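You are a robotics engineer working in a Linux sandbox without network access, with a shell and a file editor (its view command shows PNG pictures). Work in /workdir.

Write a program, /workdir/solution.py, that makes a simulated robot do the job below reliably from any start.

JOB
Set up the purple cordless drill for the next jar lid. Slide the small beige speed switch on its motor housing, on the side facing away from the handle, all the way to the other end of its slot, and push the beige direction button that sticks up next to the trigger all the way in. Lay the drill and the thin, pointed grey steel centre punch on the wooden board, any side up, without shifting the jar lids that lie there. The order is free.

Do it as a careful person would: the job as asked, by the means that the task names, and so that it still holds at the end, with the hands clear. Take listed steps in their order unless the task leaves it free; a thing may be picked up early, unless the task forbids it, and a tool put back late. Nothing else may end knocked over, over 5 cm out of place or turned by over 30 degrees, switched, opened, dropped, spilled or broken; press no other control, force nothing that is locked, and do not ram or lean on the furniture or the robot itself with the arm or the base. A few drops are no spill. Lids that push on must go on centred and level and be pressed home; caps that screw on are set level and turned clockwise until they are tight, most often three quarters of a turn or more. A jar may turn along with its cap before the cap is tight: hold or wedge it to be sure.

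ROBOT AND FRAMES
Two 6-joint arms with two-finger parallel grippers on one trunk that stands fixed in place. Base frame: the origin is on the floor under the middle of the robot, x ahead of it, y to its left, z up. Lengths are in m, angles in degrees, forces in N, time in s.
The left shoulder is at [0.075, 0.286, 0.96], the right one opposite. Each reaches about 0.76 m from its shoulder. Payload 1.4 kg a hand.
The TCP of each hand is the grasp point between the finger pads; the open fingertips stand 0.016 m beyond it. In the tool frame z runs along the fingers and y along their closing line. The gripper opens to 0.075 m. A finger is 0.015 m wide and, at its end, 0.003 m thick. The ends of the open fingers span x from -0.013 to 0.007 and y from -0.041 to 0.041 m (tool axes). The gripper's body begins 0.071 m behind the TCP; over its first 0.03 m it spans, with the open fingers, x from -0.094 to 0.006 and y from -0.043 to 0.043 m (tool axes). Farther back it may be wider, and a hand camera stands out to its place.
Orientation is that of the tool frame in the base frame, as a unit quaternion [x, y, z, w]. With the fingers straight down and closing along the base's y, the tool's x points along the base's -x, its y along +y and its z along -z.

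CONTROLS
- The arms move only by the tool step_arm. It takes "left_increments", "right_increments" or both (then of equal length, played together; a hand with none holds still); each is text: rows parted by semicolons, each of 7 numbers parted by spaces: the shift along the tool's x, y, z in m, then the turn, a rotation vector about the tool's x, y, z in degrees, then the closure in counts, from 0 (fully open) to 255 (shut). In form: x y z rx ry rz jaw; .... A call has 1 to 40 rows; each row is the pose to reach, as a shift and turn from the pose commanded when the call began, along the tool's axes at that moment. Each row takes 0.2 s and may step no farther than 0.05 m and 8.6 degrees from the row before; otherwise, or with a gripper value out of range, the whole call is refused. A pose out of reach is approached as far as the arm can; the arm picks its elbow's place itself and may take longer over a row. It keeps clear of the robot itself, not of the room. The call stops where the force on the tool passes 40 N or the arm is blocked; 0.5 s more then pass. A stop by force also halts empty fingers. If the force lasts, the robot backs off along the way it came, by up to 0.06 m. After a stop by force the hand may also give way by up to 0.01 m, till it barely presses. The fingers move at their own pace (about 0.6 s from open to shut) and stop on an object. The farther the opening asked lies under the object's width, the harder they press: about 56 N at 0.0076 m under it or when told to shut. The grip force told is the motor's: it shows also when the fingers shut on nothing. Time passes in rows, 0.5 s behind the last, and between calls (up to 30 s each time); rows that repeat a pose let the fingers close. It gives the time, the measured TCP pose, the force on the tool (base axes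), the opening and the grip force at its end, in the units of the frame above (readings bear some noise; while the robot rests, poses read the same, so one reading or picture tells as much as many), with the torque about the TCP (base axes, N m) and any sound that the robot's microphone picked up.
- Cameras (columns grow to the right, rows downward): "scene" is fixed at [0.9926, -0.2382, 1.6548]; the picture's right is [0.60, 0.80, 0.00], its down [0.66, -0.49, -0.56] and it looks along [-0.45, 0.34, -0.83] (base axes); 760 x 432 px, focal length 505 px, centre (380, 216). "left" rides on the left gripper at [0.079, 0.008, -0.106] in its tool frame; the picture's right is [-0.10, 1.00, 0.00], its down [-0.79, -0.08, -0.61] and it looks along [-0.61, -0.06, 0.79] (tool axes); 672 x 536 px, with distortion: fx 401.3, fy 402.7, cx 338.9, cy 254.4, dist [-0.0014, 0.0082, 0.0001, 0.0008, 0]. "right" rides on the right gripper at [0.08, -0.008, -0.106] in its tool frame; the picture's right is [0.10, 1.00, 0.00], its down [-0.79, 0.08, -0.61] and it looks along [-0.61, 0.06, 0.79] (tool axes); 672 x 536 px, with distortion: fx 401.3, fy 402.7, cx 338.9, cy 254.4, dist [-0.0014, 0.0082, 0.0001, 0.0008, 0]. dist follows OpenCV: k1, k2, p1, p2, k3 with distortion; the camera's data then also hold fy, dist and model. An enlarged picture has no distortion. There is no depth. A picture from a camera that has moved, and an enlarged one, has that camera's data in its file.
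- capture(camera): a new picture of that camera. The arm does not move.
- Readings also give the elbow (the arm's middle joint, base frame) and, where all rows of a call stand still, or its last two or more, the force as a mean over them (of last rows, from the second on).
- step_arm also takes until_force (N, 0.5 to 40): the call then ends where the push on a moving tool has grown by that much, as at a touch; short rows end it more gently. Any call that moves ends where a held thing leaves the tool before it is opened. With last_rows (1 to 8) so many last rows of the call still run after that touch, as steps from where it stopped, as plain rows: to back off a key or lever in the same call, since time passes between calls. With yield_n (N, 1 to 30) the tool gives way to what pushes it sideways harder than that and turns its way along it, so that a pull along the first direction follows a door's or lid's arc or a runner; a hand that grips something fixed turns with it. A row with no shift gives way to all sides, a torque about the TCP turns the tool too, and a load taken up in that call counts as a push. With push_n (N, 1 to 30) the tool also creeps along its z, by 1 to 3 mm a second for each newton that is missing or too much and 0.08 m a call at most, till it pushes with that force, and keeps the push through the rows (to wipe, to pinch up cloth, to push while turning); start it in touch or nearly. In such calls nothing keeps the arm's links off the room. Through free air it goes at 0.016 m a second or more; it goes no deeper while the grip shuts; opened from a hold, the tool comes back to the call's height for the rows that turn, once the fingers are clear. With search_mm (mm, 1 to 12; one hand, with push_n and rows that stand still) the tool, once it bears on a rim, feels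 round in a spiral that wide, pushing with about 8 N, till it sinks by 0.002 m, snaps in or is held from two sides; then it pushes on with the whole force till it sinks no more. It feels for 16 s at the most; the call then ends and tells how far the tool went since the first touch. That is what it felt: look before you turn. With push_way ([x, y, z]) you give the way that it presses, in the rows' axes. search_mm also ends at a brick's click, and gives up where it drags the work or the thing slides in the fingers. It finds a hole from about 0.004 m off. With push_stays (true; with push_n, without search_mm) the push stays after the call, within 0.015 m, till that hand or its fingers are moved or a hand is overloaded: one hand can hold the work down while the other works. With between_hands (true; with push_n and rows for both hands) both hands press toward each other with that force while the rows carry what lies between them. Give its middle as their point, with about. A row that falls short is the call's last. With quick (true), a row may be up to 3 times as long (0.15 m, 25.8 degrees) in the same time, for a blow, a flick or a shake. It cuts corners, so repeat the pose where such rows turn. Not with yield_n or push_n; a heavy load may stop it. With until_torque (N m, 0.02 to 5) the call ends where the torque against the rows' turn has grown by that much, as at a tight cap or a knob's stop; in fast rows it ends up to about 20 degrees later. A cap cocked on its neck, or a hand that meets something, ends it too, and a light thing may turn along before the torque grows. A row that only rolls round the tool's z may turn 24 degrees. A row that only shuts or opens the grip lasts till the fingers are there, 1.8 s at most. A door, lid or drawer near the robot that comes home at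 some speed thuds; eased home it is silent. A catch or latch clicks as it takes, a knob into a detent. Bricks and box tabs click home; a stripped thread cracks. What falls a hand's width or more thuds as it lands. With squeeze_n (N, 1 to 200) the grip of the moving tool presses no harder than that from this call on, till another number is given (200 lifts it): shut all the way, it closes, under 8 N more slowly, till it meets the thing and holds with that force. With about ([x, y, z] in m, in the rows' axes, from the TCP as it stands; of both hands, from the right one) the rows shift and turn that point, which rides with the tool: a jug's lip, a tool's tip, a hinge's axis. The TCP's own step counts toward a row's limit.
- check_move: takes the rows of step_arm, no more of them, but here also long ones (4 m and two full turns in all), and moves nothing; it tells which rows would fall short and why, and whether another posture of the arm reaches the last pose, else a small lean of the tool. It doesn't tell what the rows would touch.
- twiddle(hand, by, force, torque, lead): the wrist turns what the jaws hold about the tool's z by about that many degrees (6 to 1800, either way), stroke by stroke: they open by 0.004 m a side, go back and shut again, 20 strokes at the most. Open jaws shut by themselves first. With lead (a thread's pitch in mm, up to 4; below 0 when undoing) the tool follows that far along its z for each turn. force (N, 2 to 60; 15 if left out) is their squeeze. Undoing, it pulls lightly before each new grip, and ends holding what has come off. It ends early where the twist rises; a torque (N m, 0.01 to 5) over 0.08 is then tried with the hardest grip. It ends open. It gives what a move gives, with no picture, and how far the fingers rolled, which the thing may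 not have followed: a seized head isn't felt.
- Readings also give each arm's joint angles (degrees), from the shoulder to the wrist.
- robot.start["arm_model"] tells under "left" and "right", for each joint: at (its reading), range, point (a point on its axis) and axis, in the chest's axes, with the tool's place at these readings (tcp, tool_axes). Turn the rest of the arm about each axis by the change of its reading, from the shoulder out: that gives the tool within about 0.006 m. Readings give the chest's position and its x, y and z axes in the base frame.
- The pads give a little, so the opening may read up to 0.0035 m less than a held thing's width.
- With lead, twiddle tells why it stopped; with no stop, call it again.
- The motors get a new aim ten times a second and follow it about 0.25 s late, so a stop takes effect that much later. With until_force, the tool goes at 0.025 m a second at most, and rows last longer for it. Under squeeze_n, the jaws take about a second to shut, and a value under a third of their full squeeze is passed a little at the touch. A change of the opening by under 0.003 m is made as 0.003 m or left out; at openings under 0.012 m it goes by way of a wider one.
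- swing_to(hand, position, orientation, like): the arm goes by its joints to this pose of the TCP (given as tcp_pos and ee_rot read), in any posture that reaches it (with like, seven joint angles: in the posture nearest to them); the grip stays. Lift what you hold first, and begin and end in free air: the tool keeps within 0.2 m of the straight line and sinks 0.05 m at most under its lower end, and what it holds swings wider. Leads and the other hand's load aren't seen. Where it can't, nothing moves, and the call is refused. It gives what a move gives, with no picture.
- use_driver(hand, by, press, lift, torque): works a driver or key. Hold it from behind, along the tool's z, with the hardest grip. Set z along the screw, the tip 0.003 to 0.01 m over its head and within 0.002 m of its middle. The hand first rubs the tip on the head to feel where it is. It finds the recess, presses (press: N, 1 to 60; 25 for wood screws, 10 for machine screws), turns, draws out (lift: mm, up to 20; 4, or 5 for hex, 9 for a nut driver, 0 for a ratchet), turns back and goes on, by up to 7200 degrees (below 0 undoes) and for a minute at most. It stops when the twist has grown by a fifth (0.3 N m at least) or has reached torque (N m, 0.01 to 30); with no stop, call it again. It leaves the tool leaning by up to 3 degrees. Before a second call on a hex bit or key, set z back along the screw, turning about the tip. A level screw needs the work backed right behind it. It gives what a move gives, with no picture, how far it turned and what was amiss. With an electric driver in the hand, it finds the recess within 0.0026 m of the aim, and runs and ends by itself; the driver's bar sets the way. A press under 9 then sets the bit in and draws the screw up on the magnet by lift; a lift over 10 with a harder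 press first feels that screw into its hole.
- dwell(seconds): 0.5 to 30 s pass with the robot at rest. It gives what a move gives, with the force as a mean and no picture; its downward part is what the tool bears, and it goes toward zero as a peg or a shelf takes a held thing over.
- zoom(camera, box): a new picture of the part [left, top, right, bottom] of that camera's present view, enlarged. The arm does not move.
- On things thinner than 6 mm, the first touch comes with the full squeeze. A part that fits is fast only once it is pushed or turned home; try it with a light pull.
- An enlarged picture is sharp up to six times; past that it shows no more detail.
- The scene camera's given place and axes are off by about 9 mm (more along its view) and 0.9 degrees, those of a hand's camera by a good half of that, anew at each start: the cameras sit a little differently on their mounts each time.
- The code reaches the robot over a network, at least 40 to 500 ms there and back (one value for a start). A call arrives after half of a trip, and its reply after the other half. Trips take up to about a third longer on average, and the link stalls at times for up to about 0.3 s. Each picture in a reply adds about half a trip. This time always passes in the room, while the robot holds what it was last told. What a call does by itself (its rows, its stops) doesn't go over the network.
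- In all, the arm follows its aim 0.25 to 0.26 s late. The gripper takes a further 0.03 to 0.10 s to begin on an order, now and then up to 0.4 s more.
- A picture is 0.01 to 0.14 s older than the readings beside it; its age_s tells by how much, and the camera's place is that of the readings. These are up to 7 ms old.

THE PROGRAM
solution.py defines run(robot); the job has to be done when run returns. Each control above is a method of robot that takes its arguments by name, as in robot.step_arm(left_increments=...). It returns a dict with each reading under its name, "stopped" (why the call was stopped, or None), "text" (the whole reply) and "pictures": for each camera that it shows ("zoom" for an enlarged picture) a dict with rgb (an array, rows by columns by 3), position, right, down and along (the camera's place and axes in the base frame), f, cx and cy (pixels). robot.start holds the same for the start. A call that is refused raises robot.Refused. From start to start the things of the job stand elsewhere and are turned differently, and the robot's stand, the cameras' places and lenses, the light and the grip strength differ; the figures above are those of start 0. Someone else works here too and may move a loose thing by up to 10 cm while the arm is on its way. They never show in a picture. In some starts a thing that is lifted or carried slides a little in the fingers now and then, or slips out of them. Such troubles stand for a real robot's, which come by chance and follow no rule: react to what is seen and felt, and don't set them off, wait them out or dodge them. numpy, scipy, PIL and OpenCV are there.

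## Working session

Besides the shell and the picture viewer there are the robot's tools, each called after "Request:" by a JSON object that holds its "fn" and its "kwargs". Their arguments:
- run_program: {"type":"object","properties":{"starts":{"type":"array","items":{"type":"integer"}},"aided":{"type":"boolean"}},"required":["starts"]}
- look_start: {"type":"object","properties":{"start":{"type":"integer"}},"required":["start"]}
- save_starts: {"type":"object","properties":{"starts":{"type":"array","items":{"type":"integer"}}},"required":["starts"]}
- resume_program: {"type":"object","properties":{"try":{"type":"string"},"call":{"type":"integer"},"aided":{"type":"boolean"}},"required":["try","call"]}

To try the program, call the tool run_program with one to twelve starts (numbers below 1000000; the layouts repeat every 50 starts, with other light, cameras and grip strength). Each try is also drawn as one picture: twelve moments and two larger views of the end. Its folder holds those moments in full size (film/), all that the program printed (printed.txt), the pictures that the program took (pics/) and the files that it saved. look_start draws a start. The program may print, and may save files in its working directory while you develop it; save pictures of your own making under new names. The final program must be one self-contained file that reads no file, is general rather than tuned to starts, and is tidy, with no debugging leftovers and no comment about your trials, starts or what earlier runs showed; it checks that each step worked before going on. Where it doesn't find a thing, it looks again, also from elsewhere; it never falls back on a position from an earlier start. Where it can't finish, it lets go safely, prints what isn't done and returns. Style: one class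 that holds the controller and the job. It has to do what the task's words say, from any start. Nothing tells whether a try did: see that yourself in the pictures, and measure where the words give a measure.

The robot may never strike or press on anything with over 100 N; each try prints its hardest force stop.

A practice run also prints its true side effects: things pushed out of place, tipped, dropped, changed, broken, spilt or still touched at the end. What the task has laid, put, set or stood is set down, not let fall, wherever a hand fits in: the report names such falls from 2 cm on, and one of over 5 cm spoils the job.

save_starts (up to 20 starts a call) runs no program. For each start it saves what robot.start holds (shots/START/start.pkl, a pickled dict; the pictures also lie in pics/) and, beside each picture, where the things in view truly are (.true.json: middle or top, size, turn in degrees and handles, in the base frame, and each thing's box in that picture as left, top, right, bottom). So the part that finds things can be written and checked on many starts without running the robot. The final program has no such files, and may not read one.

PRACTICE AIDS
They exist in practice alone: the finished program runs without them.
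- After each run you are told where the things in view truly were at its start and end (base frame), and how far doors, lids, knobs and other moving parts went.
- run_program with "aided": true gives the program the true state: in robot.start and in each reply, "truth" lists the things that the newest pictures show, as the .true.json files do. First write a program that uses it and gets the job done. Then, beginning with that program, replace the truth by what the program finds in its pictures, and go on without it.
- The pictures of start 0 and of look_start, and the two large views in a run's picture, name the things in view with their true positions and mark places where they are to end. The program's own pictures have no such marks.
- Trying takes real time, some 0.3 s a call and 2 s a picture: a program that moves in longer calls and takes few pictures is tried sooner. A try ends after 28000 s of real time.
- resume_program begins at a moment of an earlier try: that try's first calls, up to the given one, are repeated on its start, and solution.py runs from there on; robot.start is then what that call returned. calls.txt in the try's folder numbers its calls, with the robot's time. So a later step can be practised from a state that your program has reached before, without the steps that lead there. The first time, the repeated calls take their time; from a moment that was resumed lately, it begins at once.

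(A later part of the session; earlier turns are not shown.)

```bash
cd /workdir; cat dev/src/f_plan.py | head -300
```

```text
# ---------------------------------------------------------------------------------- ways to handle them

STANDOFF = 0.1  # a hand lines up this far back along its fingers
FINGERTIP = np.array([0.0, 0.0, 0.016])
HANDLE_YAW = 78.0


def make_grip(point, heading, pinch, tilts, costs, hanging, side=0.0, creep=0.0):
    """A way to hold a thing: the fingers' pinch lies on its point.

    The thing can pivot about the closing line, so it may be taken and set down at any of the tilts.
    In the air it hangs as if it had been taken at the tilt called hanging, and as it is set
    down it swings back by creep.
    """
    return SimpleNamespace(point=np.array(point), heading=heading, pinch=np.array(pinch), side=side,
                           tilts=np.array(tilts, float), costs=np.array(costs, float), hanging=hanging,
                           overshoot=turn(Z, heading) @ shift(x=creep) @ turn(Z, -heading))


def tool_of(grip, stance):
    """The tool's pose for a stance: the pinch's x, y and z, the heading and the tilt."""
    x, y, z, heading, tilt = np.moveaxis(np.asarray(stance), -1, 0)
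    return shift(x, y, z) @ pointing(heading, tilt, grip.side) @ shift(*-grip.pinch)


def stance_of(grip, pose, tilt):
    return np.r_[apply(pose, grip.point), yaw_of(pose) + grip.heading, tilt]


def tool_on(grip, tilt):
    """The tool's pose in the frame of the thing that it grips."""
    return tool_of(grip, stance_of(grip, identity(), tilt))


def on_handle(along):
    """A point on the middle line of the drill's handle."""
    return apply(flat(-0.0035, 0.0007, 0, HANDLE_YAW), [along, 0, 0])


def pressing_tools():
    """Poses of the shut fingers on top of the direction button, in the drill's frame, and their costs."""
    heading, tilt = combinations(np.arange(0, 360, 45), (0, 10, 20))
    aim = shift(0.0064, 0.0278 - 0.0016 * np.abs(np.sin(np.radians(heading))), 0.0257)
    return aim @ pointing(heading, tilt) @ shift(-0.0002 * tilt, 0, -FINGERTIP[2]), tilt / 15


def sliding_tools(way):
    """Poses in the drill's frame with the fingers' sloped edge on the housing, to push the switch that way along x."""
    swing, lean = combinations((0, -15, 15), (0, -15, 15))
    aim = shift(0.0097 - 0.0235 * way, 0.0885, 0)
    return aim @ pointing(swing - 90, 40, lean) @ shift(0.0123, 0, -0.0082), (np.abs(swing) + np.abs(lean)) / 12


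# The handle is gripped with the hand leaning from the motor's or from the battery's side.
FROM_MOTOR = make_grip(on_handle(-0.032), HANDLE_YAW - 180, (-0.006, 0, 0.001), (0, 10, 20, 30, 38),
                       (0, 0, 0.3, 0.8, 2), hanging=-8, creep=-0.009)
FROM_BATTERY = make_grip(on_handle(-0.023), HANDLE_YAW, (-0.005, 0, 0.002), (20, 28, 35, 42, 48),
                         (1.2, 0.5, 0, 0.5, 3), hanging=52, creep=0.014)
COLLAR_GRIPS = [
    make_grip((0.059, 0.0605, 0), heading, (-0.002, 0, 0.004), [tilt], [(side / 12)**2 + tilt / 40], tilt, side)
    for heading, tilts in ((180, (10, 20, 30, 38)), (0, (0, 15)))
    for tilt, side in zip(*combinations(tilts, (0, -10, 10, -16, 16)))]
SHANK_GRIPS = [
    make_grip((0.003, 0, -PUNCH_HALF_HEIGHT), heading, FINGERTIP + (0.006 * np.sign(tilt), -0.00015 * side, 0),
              [tilt], [abs(tilt) / 25 + (side / 12)**2], tilt, side)
    for heading, tilt, side in zip(*combinations((0, 180), (-22, -10, 0, 15, 30, 38), (0, -12, 12, -24, 24)))]

DRILL_THING = SimpleNamespace(
    name="drill", parts=DRILL, grips=[FROM_MOTOR, FROM_BATTERY], fit=fit_drill_near,
    least_quality=(0.35, 0.35),  # of a fit from the standoff, and of one from nearer
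    opening=FULL_OPENING, release=0.062, held_width=(0.034, 0.056),
    hover=0.0,  # the hand stops so high over its grip and feels its way down from there
    weight=10.5, mass_centre=np.array([0.015, 0.01, 0]), droop=10.0,
    half_height=DRILL_HALF_HEIGHT, middle=np.zeros(3),
    feet=np.array([(-30, 60, 0), (35, 60, 0), (0, -97, 0)]) / 1000,
    balls=np.array([(-40, 60, 0, 31), (0, 60, 0, 33), (40, 60, 0, 30), (85, 60, 0, 19), (0, 5, 0, 26),
                    (-12, -40, 0, 25), (-24, -100, 0, 34), (12, -100, 0, 34),
                    *((x, 60, 0, 8) for x in range(115, 210, 15))]) / 1000)
PUNCH_THING = SimpleNamespace(
    name="punch", parts=PUNCH, grips=SHANK_GRIPS, fit=fit_punch,
    least_quality=(0.4, 0.3),
    opening=0.028, release=0.024, held_width=(0.005, 0.0118),
    hover=0.014,
    weight=0.5, mass_centre=np.zeros(3), droop=0.0,
    half_height=PUNCH_HALF_HEIGHT, middle=np.array([0.017, 0, 0]),
    feet=np.array([(-34, 0, 0), (60, 0, 0)]) / 1000,
    balls=np.array([(x, 0, 0, 7) for x in range(-28, 65, 15)]) / 1000)

# ----------------------------------------------------------------------------------------------- planning

HOPELESS = 60.0  # the cost from which a plan isn't tried
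NO_WAY = 2 * HOPELESS  # the same for a whole chain of steps
CARRY_COST = 3.0


def risk(slack, scale):
    """The cost of having only so much room to spare."""
    return 3 * np.exp(np.minimum(-slack / scale, 3)) + 15 * (slack < 0)


def prism(area, top, bottom=0.0, pad=0.0):
    """An upright obstacle over an area of the map."""
    return SimpleNamespace(distance=distance_to(area), top=top, bottom=bottom, pad=pad)


def discs(centres, radius):
    area = np.zeros(MAP.shape[:2], bool)
    for centre in centres:
        area |= length(MAP - centre[:2]) < radius
    return area


def footprint(parts, pose):
    return area_under(*(apply(pose, part.corners) for part in parts))


def fixed_obstacles():
    return {"table": prism(np.ones(MAP.shape[:2], bool), TABLE_TOP),
            "platform": prism(area_under(PLATFORM.corners), PLATFORM.corners[:, 2].max(), pad=0.012,
                              bottom=PLATFORM.corners[:, 2].min()),
            "posts": prism(discs([arm_base(hand) for hand in HANDS] + [MAST.corners.mean(0)], 0.055), 2.0, BOARD_TOP)}


def obstacles_in(scene):
    """Everything that a hand or a carried thing could hit, as named upright prisms."""
    drill, punch = scene.poses["drill"], scene.poses["punch"]
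    body = [part for part in DRILL if part is not BIT]
    return {**fixed_obstacles(),
            "clutter": prism(scene.clutter, TABLE_TOP + 0.022),
            "board": prism(footprint(BOARD, scene.board), BOARD_TOP),
            "lids": prism(discs(scene.lids, LID_RADIUS), BOARD_TOP + LID_HEIGHT, pad=0.008),
            "drill": prism(footprint(body, drill), drill[2, 3] + DRILL_HALF_HEIGHT),
            "drill bit": prism(footprint([BIT], drill), drill[2, 3] + 0.004),
            "punch": prism(footprint(PUNCH, punch), punch[2, 3] + PUNCH_HALF_HEIGHT)}


def lids_on(board, views, earlier):
    """The lids in these views, and those that were seen earlier and may be hidden now."""
    candidates = [lid for view in views for lid in find_lids(view, board)]
    candidates += [apply(board @ inverse(earlier.board), lid) for lid in earlier.lids]
    return [lid for count, lid in enumerate(candidates)
            if all(length(lid - other) > 1.5 * LID_RADIUS for other in candidates[:count])]


def make_scene(earlier, views, board, drill, punch):
    """All that planning needs to know of the table: what lies where, and what can bear a thing."""
    if earlier.board is not None:
        board = board @ turn(Z, 180 * (board[:3, 0] @ earlier.board[:3, 0] < 0))
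    bare = seen = behind_things = False
    for view in views:
        things = copy.copy(view)
        things.hidden = np.zeros_like(view.hidden)
        for parts, pose in ((DRILL, drill), (PUNCH, punch), (BOARD, board)):
            hide_parts(things, parts, pose, 3)
        covered = sample(things.hidden, project(view, map_points(TABLE_TOP))) > 0
        bare_here, seen_here = bare_table(view)
        bare, seen, behind_things = bare | bare_here, seen | seen_here & ~covered, behind_things | covered
    table = table_outline(bare | behind_things & ~seen)
    shaded = distance_to(footprint(DRILL, drill) | footprint(BOARD, board)) < 0.025
    clutter = ndimage.binary_erosion(table, iterations=3) & seen & ~bare & ~shaded
    scene = SimpleNamespace(board=board, lids=lids_on(board, views, earlier), poses={"drill": drill, "punch": punch},
                            failures=earlier.failures, bare=bare,
                            clutter=ndimage.binary_opening(clutter, np.ones((2, 2))),
                            support={TABLE_TOP: distance_to(~table) - 0.03,
                                     BOARD_TOP: edge_margin(board, map_points(BOARD_TOP)) - 0.008})
    scene.obstacles = obstacles_in(scene)
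    return scene


def without(scene, thing):
    """The scene as it will be once a thing is out of the way."""
    scene = copy.copy(scene)
    scene.obstacles = {name: obstacle for name, obstacle in scene.obstacles.items() if not name.startswith(thing.name)}
    return scene


def all_but(scene, thing):
    return list(without(scene, thing).obstacles.values())


def above(obstacles, level):
    return [obstacle for obstacle in obstacles if obstacle.top > level + 0.002]


def clearance(obstacles, balls, from_above=False):
    """The least gap between sets of balls and obstacles, in space or as seen from above."""
    cells, z = cells_of(balls), balls[..., 2]
    gap = np.full(z.shape, np.inf)
    for obstacle in obstacles:
        rise = 0 if from_above else np.maximum(np.maximum(z - obstacle.top, obstacle.bottom - z), 0)
        gap = np.minimum(gap, np.hypot(obstacle.distance[cells], rise) - obstacle.pad)
    return (gap - balls[..., 3]).min(-1)


def reach_risk(hand, tools):
    """The cost of tool poses near the ends of the arm's reach or of its joints' ranges."""
    joints, stretch = solve_joints(hand, tools)
    room = np.minimum(joints - JOINT_LOW, JOINT_HIGH - joints).min(-1)
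    return risk(stretch - 0.002, 0.008) + risk(room - 1, 5) + HOPELESS * ((stretch < 0) | (room < 0))


def approach_risk(scene, hand, tools, opening, obstacles, lift=0.0):
    """The cost of bringing a hand to poses along its fingers. Poses where it has failed cost more."""
    back = tools @ shift(z=-STANDOFF)
    total = np.maximum(reach_risk(hand, tools), reach_risk(hand, back))
    reached = total < HOPELESS
    balls = hand_balls(opening)
    stages = (shift(z=lift) @ tools[reached], tools[reached] @ shift(z=-STANDOFF / 2), back[reached])
    total[reached] += risk(np.min([clearance(obstacles, moved_balls(stage, balls)) for stage in stages], 0), 0.01)
    for failed in scene.failures[hand]:
        apart = length(spot(tools) - spot(failed)) / 0.05 + length(tools[..., :3, 2] - failed[:3, 2]) / 0.3
        total += 4 * np.exp(-apart - length(tools[..., :3, 0] - failed[:3, 0]))
    return total


def grip_risks(scene, thing, hand, grip, poses, opening=None):
    """The cost of gripping a thing at each of its poses, with each tilt."""
    tools = poses[..., None, :, :] @ np.array([tool_on(grip, tilt) for tilt in grip.tilts])
    return grip.costs + approach_risk(scene, hand, tools, opening or thing.opening, all_but(scene, thing), thing.hover)


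def level_under(thing, poses):
    return np.where(poses[..., 2, 3] - thing.half_height > TABLE_TOP + BOARD_THICKNESS / 2, BOARD_TOP, TABLE_TOP)


def goal_risk(scene, thing, poses):
    """The cost of leaving a thing at poses. Best is the middle of the board, toward its end without lids."""
    lids_end = np.sign(sum(apply(inverse(scene.board), lid)[0] for lid in scene.lids))
    local = apply(inverse(scene.board) @ poses, thing.middle)[..., :2] + (0.05 * lids_end, 0)
    margin = ((0.13, 0.11) - np.abs(local)).min(-1)
    on_board = edge_margin(scene.board, apply(poses, thing.feet)).min(-1) > -0.01
    on_board &= level_under(thing, poses) == BOARD_TOP
    return np.where(on_board, 8 * np.exp(-np.maximum(margin, 0) / 0.015) - 400 * np.minimum(margin, 0), np.inf)


def resting_risk(scene, thing, level, poses, reserved=()):
    """The cost of a thing lying at poses near the edge of what bears it, or near other things."""
    support = scene.support[level][cells_of(apply(poses, thing.feet))].min(-1)
    gap = clearance(above(all_but(scene, thing), level) + list(reserved), moved_balls(poses, thing.balls), True)
    return risk(support, 0.012) + risk(gap, 0.016)


def make_places(poses, costs):
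    """Poses to bring a thing to. What it costs to set it down there is kept in setting once it is known."""
    return SimpleNamespace(poses=poses, costs=costs, setting={})


def resting_places(scene, thing, level, grain, reserved=()):
    """Poses in which a thing can lie on the table or the board, and what each costs."""
    yaws = np.arange(0, 360, 3 + 450 * grain)
    if level == BOARD_TOP:
        x, y, yaw = combinations(np.arange(-0.18, 0.18, grain), np.arange(-0.12, 0.12, grain), yaws)
        poses = scene.board @ flat(x, y, thing.half_height, yaw)
    else:
        x, y, yaw = combinations(np.arange(0.24, 0.68, grain), np.arange(-0.4, 0.41, grain), yaws)
        poses = flat(x, y, level + thing.half_height, yaw)
    poses = poses[scene.support[level][cells_of(apply(poses, thing.feet))].min(-1) > 0]
    poses = poses[np.any([length(spot(poses) - arm_base(hand)) < 0.75 for hand in HANDS], 0)]
    costs = resting_risk(scene, thing, level, poses, reserved)
    return poses[costs < 10], costs[costs < 10]


def goal_places(scene, thing, grain, reserved=()):
    poses, costs = resting_places(scene, thing, BOARD_TOP, grain, reserved)
    costs = costs + goal_risk(scene, thing, poses)
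    return make_places(poses[costs < 25], costs[costs < 25])


def setting_risks(scene, thing, hand, grip, places):
    """The cost of setting a thing down at each place with a grip, and the best tilt for it."""
    if (hand, id(grip)) not in places.setting:
        risks = grip_risks(scene, thing, hand, grip, places.poses @ grip.overshoot, thing.release)
        places.setting[hand, id(grip)] = places.costs + risks.min(-1), grip.tilts[risks.argmin(-1)]
    return places.setting[hand, id(grip)]


def hanging_poses(thing, grip, tools):
    """How a thing hangs in the fingers at these tool poses: level across, and with its front end drooping."""
    pivot = flat(*grip.point, HANDLE_YAW)
    droop = pivot @ turn(X, [0.0, thing.droop]) @ inverse(pivot)
    return (tools @ inverse(tool_on(grip, grip.hanging)))[..., None, :, :] @ droop


def route_ends(option, index):
    """The first and the last stance of a carry, with headings that the wrist can turn between."""
    ends = np.array([stance_of(option.grip, option.start, option.take_tilt),
                     stance_of(option.grip, option.goals[index] @ option.grip.overshoot, option.set_tilts[index])])
    bearings = np.degrees(np.arctan2(*(ends[:, :2] - arm_base(option.hand)[:2]).T[::-1]))
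    ends[:, 3] = bearings + (ends[:, 3] - bearings + 180) % 360 - 180
    return ends


def on_route(route, places):
    """The stances at places on a route, which are counted in its three legs: up, across and down."""
    return np.array([np.interp(places, np.arange(4), values) for values in route.T]).T


def plan_route(scene, thing, hand, grip, first, last):
    """The lowest safe way to carry a thing from one stance to another: its cost and four stances."""
    lift, lead, swing = combinations(np.arange(0.03, 0.15, 0.012), (0, 0.15, 0.3), (0, 0.5, 1))
```

```bash
cd /workdir; cat dev/src/f_plan.py | tail -n +301; cat dev/z_debug.py dev/build.sh dev/lib.py
```

```text
    risen = first + lead[:, None] * (last - first)
    risen[:, 4] += swing * (grip.tilts[np.abs(grip.tilts - grip.hanging).argmin()] - risen[:, 4])
    over = np.tile(last, (len(lift), 1))
    risen[:, 2] = over[:, 2] = max(first[2], last[2]) + lift
    corners = np.stack(np.broadcast_arrays(first, risen, over, last), 1)
    levels = [stance[2] - grip.point[2] - thing.half_height for stance in (first, last)]
    obstacles = all_but(scene, thing)
    legs = ((np.linspace(0.25, 0.75, 3), above(obstacles, levels[0] + 0.004), 0.008),
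            (np.linspace(0, 1, 11), obstacles, 0.012), (np.array([0.5]), above(obstacles, levels[1] + 0.004), 0.008))
    total = 12 * lift + 3 * lead + 0.2 * swing
    reach = np.zeros(len(lift))
    for leg, (shares, near, scale) in enumerate(legs):
        tools = tool_of(grip, corners[:, leg, None] + shares[:, None] * np.diff(corners, axis=1)[:, leg, None])
        load = moved_balls(hanging_poses(thing, grip, tools), thing.balls)
        fingers = moved_balls(tools, hand_balls(thing.held_width[1]))
        gap = np.minimum(clearance(near, load).min(-1), clearance(near, fingers))
        over_lids = clearance([scene.obstacles["lids"]], load, True).min((1, 2)) < 0
        total = total + risk(gap.min(1), scale) + over_lids
        reach = np.maximum(reach, reach_risk(hand, tools).max(1))
    total = total + reach
    return total.min(), corners[total.argmin()]


def carry_options(scene, thing, grips, start, places):
    """For each hand and grip that can take a thing at start: the cost of bringing it to each place."""
    options = []
    for hand in HANDS:
        for grip in grips:
            taking = grip_risks(scene, thing, hand, grip, start)
            if taking.min() < HOPELESS:
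                options.append(SimpleNamespace(thing=thing, hand=hand, grip=grip, start=start, goals=places.poses,
                                               cost=taking.min(), take_tilt=grip.tilts[taking.argmin()]))
    options = sorted(options, key=lambda option: option.cost)[:24]
    for option in options:
        setting, option.set_tilts = setting_risks(scene, thing, option.hand, option.grip, places)
        option.costs = CARRY_COST + option.cost + setting
    return options


def make_carry(option, index, route, load, cost):
    return SimpleNamespace(thing=option.thing, hand=option.hand, grip=option.grip, goal=option.goals[index],
                           route=route, load=load, cost=option.costs[index] + cost)


def with_route(scene, option, index):
    """The whole carry of an option to one of its goals."""
    cost, route = plan_route(scene, option.thing, option.hand, option.grip, *route_ends(option, index))
    return make_carry(option, index, route, option.thing.weight, cost)


def best_carry(scene, thing, start, places, tries):
    """The best carry of a thing to any of the places; None if there is none."""
    ranked = [(option.costs[index], option, index) for option in carry_options(scene, thing, thing.grips, start, places)
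              for index in spread_out(places.poses, option.costs, tries, 0.03)]
    best = SimpleNamespace(cost=HOPELESS)
    for least, option, index in sorted(ranked, key=lambda item: item[0])[:2 * tries]:
        if least < best.cost:
            best = min(best, with_route(scene, option, index), key=lambda carry: carry.cost)
    return best if best.cost < HOPELESS else None


def press_risks(scene, hand, drills):
    tools, costs = pressing_tools()
    return costs + approach_risk(scene, hand, drills[..., None, :, :] @ tools, 0.0, all_but(scene, DRILL_THING))


def slide_risks(scene, hand, drills, way):
    tools, costs = sliding_tools(way)
    return costs + np.maximum(*(approach_risk(scene, hand, drills[..., None, :, :] @ shift(x=way * past) @ tools, 0.0,
                                              all_but(scene, DRILL_THING)) for past in (0.0, 0.04)))


def hold_risks(scene, hand, drills):
    return grip_risks(scene, DRILL_THING, hand, FROM_BATTERY, drills)


def plan_press(scene, drill):
    """Which hand pushes the direction button, and how."""
    costs = np.array([press_risks(scene, hand, drill) for hand in HANDS])
    hand, index = np.unravel_index(costs.argmin(), costs.shape)
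    return SimpleNamespace(hand=HANDS[hand], tool=pressing_tools()[0][index], cost=costs.min())


def plan_slide(scene, drill, way):
    """Which hand holds the drill down, and how, while the other slides the switch."""
    plans = []
    tilts, slides = FROM_BATTERY.tilts, sliding_tools(way)[0]
    holds = np.array([tool_on(FROM_BATTERY, tilt) for tilt in tilts])
    for hand in HANDS:
        holder = arm_balls(OTHER[hand], drill @ holds, DRILL_THING.held_width[1])[:, None]
        sliders = [arm_balls(hand, drill @ slides @ shift(z=-back), 0.0) for back in (0, STANDOFF)]
        gap = np.min([ball_gap(holder, slider) for slider in sliders], 0)
        costs = hold_risks(scene, OTHER[hand], drill)[:, None] + slide_risks(scene, hand, drill, way)
        costs += risk(gap - 0.015, 0.015)
        hold, slide = np.unravel_index(costs.argmin(), costs.shape)
        plans.append(SimpleNamespace(hand=hand, hold_tilt=tilts[hold], tool=slides[slide], cost=costs.min()))
    return min(plans, key=lambda plan: plan.cost)


def work_spots(scene, goals, press, slide_way):
    """The places where the drill can be worked on, each costed with that work and the way on to a goal."""
    thing = DRILL_THING
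    poses, costs = (np.concatenate(both) for both in zip(*(resting_places(scene, thing, level, 0.02)
                                                           for level in (TABLE_TOP, BOARD_TOP))))

    def sliding(drills):
        return np.min([hold_risks(scene, OTHER[hand], drills).min(-1)
                       + slide_risks(scene, hand, drills, slide_way).min(-1) for hand in HANDS], 0)

    def leaving(drills):
        ways = [CARRY_COST + grip_risks(scene, thing, hand, grip, drills).min(-1)
                + setting_risks(scene, thing, hand, grip, goals)[0].min(initial=np.inf)
                for hand in HANDS for grip in thing.grips]
        return np.min(ways + [goal_risk(scene, thing, drills)], 0)

    def pressing(drills):
        return np.min([press_risks(scene, hand, drills).min(-1) for hand in HANDS], 0)

    resting = costs
    for work in [sliding] * abs(slide_way) + [leaving] + [pressing] * press:
        costs = costs + work(poses)
        kept = costs < min(costs.min(initial=np.inf) + 12, NO_WAY)
        poses, costs, resting = poses[kept], costs[kept], resting[kept]
    spots = make_places(poses, resting)
    spots.work = costs - resting
    return spots


def plan_carries(scene, start, spots, goals, press, slide_way):
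    """Where to work on a drill that lies at start, and where to leave it.

    The plan's first is the carry to the work spot and its last the carry from there to the board;
    either is None if it isn't needed. press and slide_way tell what work is left.
    """
    options = carry_options(scene, DRILL_THING, DRILL_THING.grips, start, spots)
    costs = np.min([option.costs for option in options] + [np.full(len(spots.poses), np.inf)], 0) + spots.work
    best = SimpleNamespace(spot=start, first=None, last=None, cost=NO_WAY)
    in_place = [None] if is_level(start) or not (press or slide_way) else []
    for index in in_place + spread_out(spots.poses, costs, 10, 0.06):
        plan = SimpleNamespace(spot=start, first=None, last=None, cost=0.0)
        if index is not None:
            if costs[index] >= best.cost:
                break
            plan.first = min((with_route(scene, option, index) for option in options), key=lambda carry: carry.cost)
            plan.spot, plan.cost = plan.first.goal, plan.first.cost
        plan.cost += plan_slide(scene, plan.spot, slide_way).cost if slide_way else 0
        plan.cost += plan_press(scene, plan.spot).cost if press else 0
        last, staying = best_carry(scene, DRILL_THING, plan.spot, goals, 3), goal_risk(scene, DRILL_THING, plan.spot)
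        if last is not None and last.cost < staying:
            plan.last = last
        plan.cost += plan.last.cost if plan.last else staying
        best = min(best, plan, key=lambda plan: plan.cost)
    return best


def drags(scene, work_left):
    """A few short drags of the drill by its collar, to where it is easier to take or better to leave."""
    thing, start = DRILL_THING, scene.poses["drill"]
    level, collar = float(level_under(thing, start)), shift(*COLLAR_GRIPS[0].point)
    x, y, yaw = combinations(np.arange(-0.1, 0.101, 0.02), np.arange(-0.1, 0.101, 0.02), np.arange(-45, 46, 15))
    shares = np.linspace(0, 1, 5)[:, None]
    ways = shift(shares * x, shares * y) @ start @ collar @ turn(Z, shares * yaw) @ inverse(collar)
    resting = resting_risk(scene, thing, level, ways)
    brushing = np.maximum(resting.max(0) - resting[0], resting[-1])
    ends = make_places(ways[-1], 10 * np.hypot(x, y) + np.abs(yaw) / 30 + brushing)
    options = carry_options(scene, thing, COLLAR_GRIPS, start, ends)
    if not options:
        return []
    taking = [grip_risks(scene, thing, hand, grip, ends.poses).min(-1) for hand in HANDS for grip in thing.grips]
    after = np.minimum(CARRY_COST + 2 * np.min(taking, 0), np.inf if work_left else goal_risk(scene, thing, ends.poses))
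    found = []
    for index in spread_out(ends.poses, after + np.min([option.costs for option in options], 0), 3, 0.06):
        option = min(options, key=lambda option: option.costs[index])
        found.append(make_carry(option, index, route_ends(option, index).repeat(2, 0), 0.0, 0.0))
    return found


def plan_drill(scene, press, slide_way):
    """The best plan for the drill; its first may also be a drag."""
    goals = goal_places(scene, DRILL_THING, 0.007)
    spots = work_spots(scene, goals, press, slide_way)
    best = plan_carries(scene, scene.poses["drill"], spots, goals, press, slide_way)
    if best.cost < 7 * (1 + press + abs(slide_way)) or not is_level(scene.poses["drill"]):
        return best
    for drag in drags(scene, press or slide_way):
        plan = plan_carries(scene, drag.goal, spots, goals, press, slide_way)
        plan.first, plan.cost = drag, plan.cost + drag.cost
        best = min(best, plan, key=lambda plan: plan.cost)
    return best


def spread_out(poses, costs, count, apart):
    """The indices of the cheapest poses that differ from one another."""
    marks = np.concatenate([spot(poses), apply(poses, (0.15, 0, 0))], -1)
    costs, chosen = costs.copy(), []
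    while len(chosen) < count and np.isfinite(costs.min(initial=np.inf)):
        chosen.append(costs.argmin())
        costs[length(marks - marks[chosen[-1]]) < 0.7 * apart] = np.inf
    return chosen


def plan_punch(scene, drill_plan):
    """The carry of the punch to a place on the board that the drill and the hands on it won't need."""
    area = np.zeros(MAP.shape[:2], bool)
    for pose in [drill_plan.spot] + ([drill_plan.last.goal] if drill_plan.last else []):
        if level_under(DRILL_THING, pose) == BOARD_TOP:
            area |= footprint(DRILL, pose) | discs(apply(pose, [on_handle(-0.03), (0.02, 0.09, 0)]), 0.04)
    goals = goal_places(scene, PUNCH_THING, 0.012, [prism(area, BOARD_TOP, pad=0.006)])
    farness = np.min([length(spot(goals.poses) - arm_base(hand)) for hand in HANDS], 0)
    likely = np.argsort(goals.costs + risk(0.7 - farness, 0.03))[:1500]
    goals = make_places(goals.poses[likely], goals.costs[likely])
    carry = best_carry(scene, PUNCH_THING, scene.poses["punch"], goals, 4)
    if carry is None:
        raise RuntimeError("found no way to carry the punch")
    return carry


def plan_travel(scene, hand, start, goal, opening, other_arm):
    """Tool poses that take a free hand from start to goal: by its joints, and lifted over what is in the way."""
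    shares = np.linspace(0, 1, 17)
    first, last = solve_joints(hand, np.array([start, goal]))[0]
    lift, pull = combinations((0, 0.03, 0.06, 0.1, 0.15), (0, 0.1, 0.2))
    hump = np.clip(4 * np.minimum(shares, 1 - shares), 0, 1)
    tools = joint_frames(hand, first + shares[:, None] * (last - first))[-1]
    offsets = pull[:, None, None] * (arm_base(hand) - spot(tools)) * (1, 1, 0) + lift[:, None, None] * UP
    ways = shift(*np.moveaxis(hump[:, None] * offsets, -1, 0)) @ tools
    inner = ways[:, 1:-1]
    gap = np.minimum(clearance(scene.obstacles.values(), moved_balls(inner, hand_balls(opening))),
                     ball_gap(arm_balls(hand, inner, opening), other_arm))
    costs = (risk(gap, 0.02) + reach_risk(hand, inner)).mean(1) + 2 * lift + pull
    return np.concatenate([ways[costs.argmin(), 1:-1], goal[None]])


def parking_poses(hand, eye):
    """Tool poses beside the robot, first those in which the arm hides the least of the table from eye."""
    heading, radius = combinations(OUTWARD[hand] * np.arange(40, 116, 15), (0.24, 0.3))
    tools = shift(*arm_base(hand)[:2], 1.03) @ turn(Z, heading) @ shift(x=radius) @ FINGERS_DOWN
    shadows = on_level(eye, arm_balls(hand, tools, FULL_OPENING)[..., :3], TABLE_TOP)
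    hiding = np.exp(-(length(shadows[..., :2] - (0.5, 0)) / 0.45)**4).sum(1)
    return tools[np.argsort(hiding + np.abs(np.abs(heading) - 70) / 50 + reach_risk(hand, tools))]


def poses_before_bare_table(scene, hand):
    """Tool poses in which a hand's camera sees its open fingertips against bare table, the best first."""
    x, y, heading = combinations(np.arange(0.22, 0.55, 0.04), np.arange(-0.5, 0.51, 0.04), np.arange(-90, 91, 30))
    tools = shift(x, y, 0.92) @ pointing(heading, 0)
    balls = moved_balls(tools, hand_balls(FULL_OPENING))
    behind = on_level(apply(tools, HAND_CAMERA)[:, None], balls[:, :4, :3], TABLE_TOP)
    costs = risk(distance_to(~scene.bare)[cells_of(behind)].min(1) - 0.02, 0.02) + length(spot(tools) - arm_base(hand))
    costs += reach_risk(hand, tools) + risk(clearance(scene.obstacles.values(), balls), 0.02)
    return tools[spread_out(tools, costs, 4, 0.06)]




# ===== development only =====
import pickle, time, traceback
np.set_printoptions(precision=3, suppress=True, linewidth=170)
_LOG = open('detail.txt', 'w'); _N = [0]; _DATA = []
def _d(*a): print(*a, file=_LOG, flush=True)
def _mm(v): return np.round(np.asarray(v) * 1000).astype(int)
def _truth(o):
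    T = {t['name']: t for t in o.get('truth', [])}
    f = lambda n: (T[n].get('now') if 'now' in T[n] else (list(_mm(T[n]['centre']).tolist()), T[n].get('yaw'), T[n].get('tilt'))) if n in T else None
    return ' '.join(f'{k}={f(n)}' for k, n in (('D', 'cordless drill'), ('P', 'centre punch'), ('B', 'pine backing board'), ('sw', 'drill speed switch'), ('bt', 'drill direction switch'), ('tr', 'drill trigger'), ('L1', 'drilled jar lid'), ('L2', 'pilot-holed jar lid')) if n in T)
class _Robot:
    def __init__(s, r): s.r = r; s.start = r.start; s.Refused = r.Refused; s.last = None
    def step_arm(s, **k):
        _N[0] += 1; o = s.r.step_arm(**k); s.k = k
        for l in o['text'].split('\n'):
            if 'out of reach' in l or l.startswith('stopped'): _d('  !!', l[:260])
        return o
    def capture(s, **k):
        _N[0] += 1; s.last = o = s.r.capture(**k); _d('  #', _N[0], 'capture', k['camera'], _truth(o)); return o
    def swing_to(s, **k):
        _N[0] += 1
        try: o = s.r.swing_to(**k)
        except s.Refused as e: _N[0] -= 1; _d('  swing refused', e); raise
        h = k['hand']; _d('  #', _N[0], 'swing', h[0], _mm(np.array(o[h + '_tcp_pos']) - k['position']), o['stopped'] or ''); return o
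    def zoom(s, **k):
        _N[0] += 1; return s.r.zoom(**k)
def _over(view, parts, pose, name):
    im = (255 * (view.rgb / 255.) ** 0.7).astype(np.uint8); im[view.hidden > 0] = im[view.hidden > 0] // 2 + np.array([50, 0, 0], np.uint8)
    for ps, po in zip(parts, pose):
        for u in project(view, contour(view, ps, po, 4 * pixel_size(view, spot(po)), 'table')[0]): cv2.circle(im, (int(round(u[0])), int(round(u[1]))), 0, (0, 255, 0), -1)
    cv2.imwrite(name, im[..., ::-1])
def _wrap(owner, name, after=None, before=None):
    f = owner[name] if isinstance(owner, dict) else getattr(owner, name)
    def g(*a, **k):
        if before: before(*a, **k)
        try: r = f(*a, **k)
        except RuntimeError:
            if name == 'move': after(None, *a, **k)
            raise
        if after: after(r, *a, **k)
        return r
    owner.__setitem__(name, g) if isinstance(owner, dict) else setattr(owner, name, g)
def _moved(r, j, ways, stride):
    o = j.readings
    for h, w in ways.items():
        _d('  #', _N[0], h[0], 'at', _mm(spot(j.tool(h))), 'err', _mm(spot(j.tool(h) - w[-1])), np.degrees(spin_of(inverse(w[-1]) @ j.tool(h))).round().astype(int), 'F', o[h + '_force'], 'w', o[h + '_width'], o[h + '_grip_force'], o['stopped'] or '', 'REACH' if 'out of reach' in o['text'] else '', o.get('sound') or '')
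def _fitted(thing):
    def after(r, view, guess, radius):
        _d('  fit', thing.name, 'q %.2f seen %.2f' % (r.quality, r.seen), 'moved', _mm(spot(r.pose - guess)), np.degrees(spin_of(r.pose @ inverse(guess))).round(1), 'at', _mm(spot(r.pose)))
        _over(view, [thing.parts], [r.pose], f'o{_N[0]:03d}.jpg'); _DATA.append((_N[0], thing.name, {**vars(view), 'blurs': {}, 'rgb': None}, guess, r.pose))
    return after
def _surveyed(r, j):
    s = j.scene; _d('SURVEY', [(n, _mm(spot(p)).tolist(), round(yaw_of(p))) for n, p in [('B', s.board), *s.poses.items()]], 'lids', len(s.lids))
    im = np.full(MAP.shape[:2] + (3,), 60, np.uint8); im[s.support[TABLE_TOP] > -0.03] = 150; im[s.bare & (s.support[TABLE_TOP] > -0.03)] = 220; im[s.clutter] = (90, 90, 255); im[footprint(BOARD, s.board)] = (60, 120, 170)
    im[discs(s.lids, LID_RADIUS)] = 255; im[area_under(PLATFORM.corners)] = 0; im[footprint(DRILL, s.poses['drill'])] = (200, 0, 130); im[footprint(PUNCH, s.poses['punch'])] = 0
    cv2.imwrite(f'map{_N[0]:03d}.png', im[::-1, ::-1])
import builtins
_SAID = []
def _say(*a): _d('==', *a); _SAID.append(f'[{_N[0]}]' + ' '.join(map(str, a)))
def print(*a, **k):
    if k.get('file'): return builtins.print(*a, **k)
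    _d('==', *a); t = ' '.join(map(str, a))
    if _SAID and _SAID[-1].split(']', 1)[1].rstrip('+') == t: _SAID[-1] += '+'
    else: _SAID.append(f'[{_N[0]}]' + t)
def _carry(j, c): _say(c.thing.name, c.hand[0] + f'{c.grip.heading:.0f}', f'c{c.cost:.0f}'); _d('  ', f's{c.grip.side:.0f} t{c.route[0,4]:.0f}>{c.route[3,4]:.0f} up{1000*(c.route[2,2]-c.route[3,2]):.0f} to', _mm(spot(c.goal)), round(yaw_of(c.goal)))
_wrap(DrillJob, 'move', _moved); _wrap(DrillJob, 'survey', _surveyed); _wrap(DrillJob, 'carry', before=_carry)
for _n in ('press_button', 'slide_switch'): _wrap(DrillJob, _n, before=lambda j, n=_n: _say(n[:5]))
for _n in ('touch_down', 'travel', 'withdraw', 'bear'): _wrap(DrillJob, _n, before=lambda j, *a, n=_n: _d(' ', n, *(a[1:] if n == 'bear' else ())))
for _t in (DRILL_THING, PUNCH_THING): _wrap(_t, 'fit', _fitted(_t))
_wrap(globals(), 'fit_fingertips', lambda r, v, t: (_d('  tips q %.2f' % r.quality, (spot(inverse(t) @ r.pose) * 1000).round(1)), _over(v, [gripper_parts(0.075)], [r.pose], f'o{_N[0]:03d}.jpg')))
_wrap(globals(), 'button_area', lambda r, *a: _d('  button area', r)); _wrap(globals(), 'switch_position', lambda r, *a: _d('  switch', r))
_wrap(globals(), 'fit_punch', lambda r, v, g, *a: _d('  punch? q %.2f seen %.2f' % (r.quality, r.seen), _mm(spot(r.pose))))
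_wrap(globals(), 'board_has_moved', lambda r, *a: _d('  board moved', r))
_wrap(globals(), 'fit_board', lambda r, v, g: _d('  board q %.2f seen %.2f' % (r.quality, r.seen), _mm(spot(r.pose - g))))
def run(robot):
    j = DrillJob(_Robot(robot)); t0 = time.process_time()
    try: j.run()
    except Exception: traceback.print_exc(file=sys.stdout)
    builtins.print(' '.join(_SAID), 'cpu', round(time.process_time() - t0)); pickle.dump(_DATA, open('data.pkl', 'wb'))
import sys
#!/bin/bash
cd /workdir/dev
if [ "$1" = final ]; then cat src/[a-y]_*.py > ../solution.py; else cat src/[a-y]_*.py z_debug.py $2 > ../solution.py; fi
python3 -m py_compile ../solution.py && wc -l ../solution.py
import glob,pickle,json,time,os
for _f in sorted(glob.glob('/workdir/dev/src/[a-y]_*.py')): exec(compile(open(_f).read(),_f,'exec'))
np.set_printoptions(precision=3,suppress=True,linewidth=170)
from mont import mont
from tab import truth
def shot(i): return pickle.load(open(f'/workdir/shots/{i}/start.pkl','rb'))
def tpose(t,key='centre'): return flat(*t[key],t['yaw'])
def draw(view,items,scale=1,g=0.7):
    im=(255*(view.rgb/255.)**g).astype(np.uint8); im[view.hidden>0]=im[view.hidden>0]//2+np.array([60,0,0],np.uint8)
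    im=cv2.resize(im,None,fx=scale,fy=scale,interpolation=cv2.INTER_CUBIC)
    for parts,pose in items:
        P=contour(view,parts,pose,3*pixel_size(view,spot(pose))/scale*1.3,'table')[0]
        for u in (project(view,P)+.5)*scale-.5: cv2.circle(im,(int(round(u[0])),int(round(u[1]))),0 if scale<2 else 1,(0,255,0),-1)
    return im
def loadpic(path):
    d=json.load(open(path[:-4]+'.json')); d=d.get('camera',d) if isinstance(d.get('camera'),dict) else d
    d['rgb']=np.ascontiguousarray(cv2.imread(path)[...,::-1]); return d
import re
def handpics(run):
    N=[int(l.split()[1]) for l in open(f'/workdir/runs/{run}/detail.txt') if re.search('capture (left|right)',l)]
    F=[f for f in sorted(glob.glob(f'/workdir/runs/{run}/pics/*.png'))[3:] if f.endswith(('left.png','right.png'))]
    return dict(zip(N,F))
def looks(run):
    H=handpics(run)
    for n,name,v,guess,pose in pickle.load(open(f'/workdir/runs/{run}/data.pkl','rb')):
        v=SimpleNamespace(**v); v.rgb=loadpic(H[n])['rgb']; yield n,name,v,guess,pose
def zooms(run):
    """(call, zoom view, quality logged, guess xyz, true punch centre)"""
    L=open(f'/workdir/runs/{run}/detail.txt').read().split('\n')
    F=sorted(glob.glob(f'/workdir/runs/{run}/pics/*.png'),key=lambda f:int(os.path.basename(f).split('_')[0]))[3:]
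    C=camera_correction(make_view(loadpic([f for f in F if 'scene' in f][0]),identity())); Z=iter([f for f in F if 'zoom' in f]); cam=None; P=None
    for l in L:
        if 'capture' in l:
            cam=l.split()[3]; n=int(l.split()[1]); m=re.search(r'P=\(\[(.*?)\], (.*?),',l)
            if m: P=flat(*np.array(eval(m[1]))/1000,float(m[2]))@shift(x=0.017)@turn(Z_,180)
        if 'punch?' in l and cam=='scene':
            yield n,next(Z),C,float(l.split()[2]),np.array([float(x) for x in l.split('[')[1].strip(']').split()])/1000,P
Z_=2
def punchset():
    for f in sorted(glob.glob('/workdir/dev/punchset/*.pkl')):
        d,g,real,P=pickle.load(open(f,'rb')); d['rgb']=cv2.imdecode(d['rgb'],1); d['hidden']=cv2.imdecode(d['hidden'],0)
        yield os.path.basename(f)[:-4],SimpleNamespace(**d),g,real,P
def states(run):
    S={}
    for l in open(f'/workdir/runs/{run}/detail.txt'):
        if 'capture' in l: S[int(l.split()[1])]={k:float(v) for k,v in re.findall(r'(sw|bt|tr)=(\S+)',l)}
    return S
def phases(run):
    S={};p=None
    for l in open(f'/workdir/runs/{run}/detail.txt'):
        if l.startswith('=='): p=l.split()[1]
        if 'capture' in l: S[int(l.split()[1])]=p
    return S
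def allruns(first=18): return [r for r in sorted(os.listdir('/workdir/runs')) if int(r[:3])>=first and os.path.exists(f'/workdir/runs/{r}/data.pkl')]
```

```bash
cd /workdir; cat runs/031_start555308/printed.txt; grep -n -E "capture|board|SURVEY|==|punch\?" runs/031_start555308/detail.txt | cut -c1-220 | head -80; ls runs/031_start555308 | head -50
```

```text
[42]Trouble: can't find the board and the punch. [48]punch l0 c9 [82]drill r180 c8 [127]drill r-102 c19 [139]Trouble: the board has been moved. [170]drill r-102 c21 [182]Trouble: the board has been moved. [196]drill r-102 c12 [222]press [265]punch l180 c22 [269]Trouble: the punch isn't where it was seen. [311]Trouble: can't find the punch. [346]punch l0 c14 [350]Trouble: the punch isn't where it was seen. [359]slide [418]punch l180 c21 [422]Trouble: the punch isn't where it was seen. [431]drill l78 c9 [456]The job is done. cpu 177
7:  # 5 capture scene D=([707, -195, 793], 135.0, 90) P=([446, -52, 765], 58.0, 0) B=([602, 177, 776], -33.0, 0)
8:  # 6 capture scene D=([707, -195, 793], 135.0, 90) P=([446, -52, 765], 58.0, 0) B=([602, 177, 776], -33.0, 0)
9:  board q 0.53 seen 0.94 [  5 -10  -9]
16:  # 11 capture scene D=([707, -195, 793], 135.0, 90) P=([446, -52, 765], 58.0, 0) B=([602, 177, 776], -33.0, 0)
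17:  board q 0.48 seen 0.70 [-8 -9  0]
20:  # 13 capture left D=([707, -195, 793], 135.0, 90) P=([446, -52, 765], 58.0, 0) B=([602, 177, 776], -33.0, 0) L1=([635, 107, 796], 28.0, 180)
23:  # 15 capture left D=([707, -195, 793], 135.0, 90) P=([446, -52, 765], 58.0, 0) B=([602, 177, 776], -33.0, 0) sw=0.0 L1=([635, 107, 796], 28.0, 180)
24:  board q 0.33 seen 0.49 [ 8  1 -2]
27:  # 17 capture left D=([707, -195, 793], 135.0, 90) P=([446, -52, 765], 58.0, 0) B=([602, 177, 776], -33.0, 0)
30:  # 19 capture left D=([707, -195, 793], 135.0, 90) P=([446, -52, 765], 58.0, 0) B=([602, 177, 776], -33.0, 0) sw=0.0 bt=0.004 tr=-0.0 L1=([635, 107, 796], 28.0, 180)
31:  board q 0.69 seen 0.44 [-30   1   6]
34:  # 21 capture left D=([707, -195, 793], 135.0, 90) P=([446, -52, 765], 58.0, 0) B=([602, 177, 776], -33.0, 0) sw=0.0 bt=0.004 L1=([635, 107, 796], 28.0, 180) L2=([768, 143, 796], 42.0, 180)
35:  board q 0.55 seen 0.38 [-2  9 -4]
38:  # 23 capture left D=([707, -195, 793], 135.0, 90) P=([446, -52, 765], 58.0, 0) B=([602, 177, 776], -33.0, 0) L1=([635, 107, 796], 28.0, 180) L2=([768, 143, 796], 42.0, 180)
39:  board q 0.10 seen 0.34 [-1 -5 -1]
48:  # 29 capture right D=([707, -195, 793], 135.0, 90) P=([446, -52, 765], 58.0, 0) B=([602, 177, 776], -33.0, 0)
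51:  # 31 capture right D=([707, -195, 793], 135.0, 90) P=([446, -52, 765], 58.0, 0) B=([602, 177, 776], -33.0, 0) sw=0.0 bt=0.004 tr=-0.0
54:  # 33 capture right D=([707, -195, 793], 135.0, 90) P=([446, -52, 765], 58.0, 0) B=([602, 177, 776], -33.0, 0)
57:  # 35 capture right D=([707, -195, 793], 135.0, 90) P=([446, -52, 765], 58.0, 0) B=([602, 177, 776], -33.0, 0) L1=([635, 107, 796], 28.0, 180)
58:  board q 0.32 seen 0.63 [ 0 25  5]
61:  # 37 capture right D=([707, -195, 793], 135.0, 90) P=([446, -52, 765], 58.0, 0) B=([602, 177, 776], -33.0, 0) sw=0.0 bt=0.004 tr=-0.0 L1=([635, 107, 796], 28.0, 180)
64:  # 39 capture right D=([707, -195, 793], 135.0, 90) P=([446, -52, 765], 58.0, 0) B=([602, 177, 776], -33.0, 0) sw=0.0 bt=0.004 tr=-0.0
65:  board q 0.54 seen 0.42 [-8  5  1]
71:== Trouble: can't find the board and the punch.
77:  # 45 capture scene D=([707, -195, 793], 135.0, 90) P=([446, -52, 765], 58.0, 0) B=([602, 177, 776], -33.0, 0) sw=0.0 bt=0.004
78:  board q 0.55 seen 0.94 [  5 -10  -9]
79:  punch? q 0.87 seen 1.00 [446 -30 765]
84:SURVEY [('B', [597, 179, 793], 146), ('drill', [692, -187, 793], 134), ('punch', [446, -30, 765], -124)] lids 2
85:== punch l0 c9
89:  # 50 capture left D=([707, -195, 793], 135.0, 90) P=([446, -52, 765], 58.0, 0) B=([602, 177, 776], -33.0, 0) sw=0.0 bt=0.004 L1=([635, 107, 796], 28.0, 180)
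94:  # 54 capture left D=([707, -195, 793], 135.0, 90) P=([446, -52, 765], 58.0, 0) B=([602, 177, 776], -33.0, 0) sw=0.0 bt=0.004 tr=-0.0 L1=([635, 107, 796], 28.0, 180) L2=([768, 143, 796], 42.0, 180)
97:  # 56 capture left D=([707, -195, 793], 135.0, 90) P=([446, -52, 765], 58.0, 0) B=([602, 177, 776], -33.0, 0) sw=0.0 bt=0.004 tr=-0.0 L1=([635, 107, 796], 28.0, 180) L2=([768, 143, 796], 42.0, 180)
109:  # 66 capture scene D=([707, -195, 793], 135.0, 90) P=([589, 186, 843], 61.0, 48) B=([602, 177, 776], -33.0, 0) sw=0.0 bt=0.004 tr=-0.0 L1=([635, 107, 796], 28.0, 180) L2=([768, 143, 796], 42.0, 180)
110:  board q 0.53 seen 0.75 [  3 -13 -14]
111:  board moved False
127:  # 79 capture scene D=([707, -195, 793], 135.0, 90) P=([590, 187, 798], 61.0, 30) B=([602, 177, 776], -33.0, 0) sw=0.0 bt=0.004
128:  board q 0.57 seen 0.94 [  5 -10  -9]
129:  punch? q 0.79 seen 1.00 [589 197 798]
134:SURVEY [('B', [597, 179, 793], 146), ('drill', [693, -187, 793], 134), ('punch', [589, 197, 798], -119)] lids 2
135:== drill r180 c8
139:  # 84 capture right D=([707, -195, 793], 135.0, 90) P=([590, 187, 798], 61.0, 30) B=([602, 177, 776], -33.0, 0) tr=-0.0 L1=([635, 107, 796], 28.0, 180)
144:  # 87 capture right D=([707, -195, 793], 135.0, 90) P=([590, 187, 798], 61.0, 30) B=([602, 177, 776], -33.0, 0) sw=0.0 bt=0.004 tr=-0.0 L1=([635, 107, 796], 28.0, 180) L2=([768, 143, 796], 42.0, 180)
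147:  # 89 capture right D=([707, -195, 793], 135.0, 90) P=([590, 187, 798], 61.0, 30) B=([602, 177, 776], -33.0, 0) sw=0.0 bt=0.004 tr=-0.0 L1=([635, 107, 796], 28.0, 180) L2=([768, 143, 796], 42.0, 180)
168:  # 106 capture scene D=([601, -186, 793], 134.0, 90) P=([590, 187, 798], 61.0, 30) B=([602, 177, 776], -33.0, 0) sw=0.0 bt=0.004
169:  board q 0.52 seen 0.94 [  5 -10  -9]
176:  # 111 capture scene D=([601, -186, 793], 134.0, 90) P=([590, 187, 798], 61.0, 30) B=([602, 177, 776], -33.0, 0) sw=0.0 bt=0.004
177:  board q 0.51 seen 0.70 [-8 -9  0]
180:  # 113 capture left D=([601, -186, 793], 134.0, 90) P=([590, 187, 798], 61.0, 30) B=([602, 177, 776], -33.0, 0) sw=0.0 bt=0.004 L1=([635, 107, 796], 28.0, 180)
181:  board q 0.94 seen 0.23 [25 46 -2]
182:  board q 0.36 seen 0.61 [-17  -4   0]
185:  # 115 capture left D=([601, -186, 793], 134.0, 90) P=([590, 187, 798], 61.0, 30) B=([602, 177, 776], -33.0, 0) sw=0.0 bt=0.004
186:  board q 0.97 seen 0.35 [ 17 -14  -6]
189:  # 117 capture left D=([601, -186, 793], 134.0, 90) P=([590, 187, 798], 61.0, 30) B=([602, 177, 776], -33.0, 0) sw=0.0 bt=0.004
190:  board q 0.87 seen 0.39 [  9 -25   4]
193:  # 119 capture left D=([601, -186, 793], 134.0, 90) P=([590, 187, 798], 61.0, 30) B=([602, 177, 776], -33.0, 0) sw=0.0 bt=0.004 tr=-0.0 L1=([635, 107, 796], 28.0, 180)
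194:  board q 0.16 seen 0.52 [-13  -9  -3]
197:  # 121 capture left D=([601, -186, 793], 134.0, 90) P=([590, 187, 798], 61.0, 30) B=([602, 177, 776], -33.0, 0) sw=0.0 bt=0.004 tr=-0.0 L1=([635, 107, 796], 28.0, 180) L2=([768, 143, 796], 42.0, 180)
198:  board q 0.47 seen 0.49 [-7  5 -3]
201:  # 123 capture left D=([601, -186, 793], 134.0, 90) P=([590, 187, 798], 61.0, 30) B=([602, 177, 776], -33.0, 0) sw=0.0 bt=0.004 L1=([635, 107, 796], 28.0, 180) L2=([768, 143, 796], 42.0, 180)
202:  board q 0.62 seen 0.45 [ 0 -8  2]
203:  punch? q -0.02 seen 0.70 [605 196 798]
204:  punch? q 0.66 seen 0.89 [650 203 798]
211:SURVEY [('B', [692, 154, 793], 152), ('drill', [588, -175, 793], 134), ('punch', [650, 203, 798], -112)] lids 2
212:== drill r-102 c19
217:  # 130 capture right D=([601, -186, 793], 134.0, 90) P=([590, 187, 798], 61.0, 30) B=([602, 177, 776], -33.0, 0) bt=0.004 tr=-0.0 L1=([635, 107, 796], 28.0, 180) L2=([768, 143, 796], 42.0, 180)
220:  # 132 capture right D=([601, -186, 793], 134.0, 90) P=([590, 187, 798], 61.0, 30) B=([602, 177, 776], -33.0, 0) bt=0.004 tr=-0.0 L1=([635, 107, 796], 28.0, 180) L2=([768, 143, 796], 42.0, 180)
226:  # 137 capture scene D=([359, 130, 861], 48.0, 87) P=([590, 187, 798], 61.0, 30) B=([602, 177, 776], -33.0, 0) sw=-0.0 bt=0.004 tr=-0.0 L1=([635, 107, 796], 28.0, 180) L2=([768, 143, 796], 42.0, 180)
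227:  board q 0.56 seen 0.83 [ 4 -7 -8]
228:  board moved True
231:== Trouble: the board has been moved.
243:  # 149 capture scene D=([597, -183, 793], 132.0, 90) P=([590, 187, 798], 61.0, 30) B=([602, 177, 776], -33.0, 0) bt=0.004
244:  board q 0.51 seen 0.94 [  5 -10  -9]
251:  # 154 capture scene D=([597, -183, 793], 132.0, 90) P=([590, 187, 798], 61.0, 30) B=([602, 177, 776], -33.0, 0) bt=0.004
252:  board q 0.52 seen 0.70 [-8 -9  1]
255:  # 156 capture left D=([597, -183, 793], 132.0, 90) P=([590, 187, 798], 61.0, 30) B=([602, 177, 776], -33.0, 0) sw=-0.0 bt=0.004 L1=([635, 107, 796], 28.0, 180)
256:  board q 0.94 seen 0.22 [25 46 -3]
257:  board q 0.36 seen 0.60 [-18  -4   0]
260:  # 158 capture left D=([597, -183, 793], 132.0, 90) P=([590, 187, 798], 61.0, 30) B=([602, 177, 776], -33.0, 0) sw=-0.0 bt=0.004
261:  board q 0.92 seen 0.35 [ 17 -14  -6]
264:  # 160 capture left D=([597, -183, 793], 132.0, 90) P=([590, 187, 798], 61.0, 30) B=([602, 177, 776], -33.0, 0) bt=0.004
calls.txt
data.pkl
detail.txt
film
film.png
map048.png
map082.png
map127.png
map170.png
map196.png
map222.png
map265.png
map346.png
map359.png
map418.png
map431.png
map456.png
o050.jpg
o054.jpg
o056.jpg
o084.jpg
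o087.jpg
o089.jpg
o130.jpg
o132.jpg
o173.jpg
o176.jpg
o199.jpg
o201.jpg
o227.jpg
o230.jpg
o232.jpg
o240.jpg
o269.jpg
o350.jpg
o362.jpg
o364.jpg
o372.jpg
o375.jpg
o377.jpg
o385.jpg
o422.jpg
o434.jpg
o436.jpg
pics
printed.txt
solution.py
```

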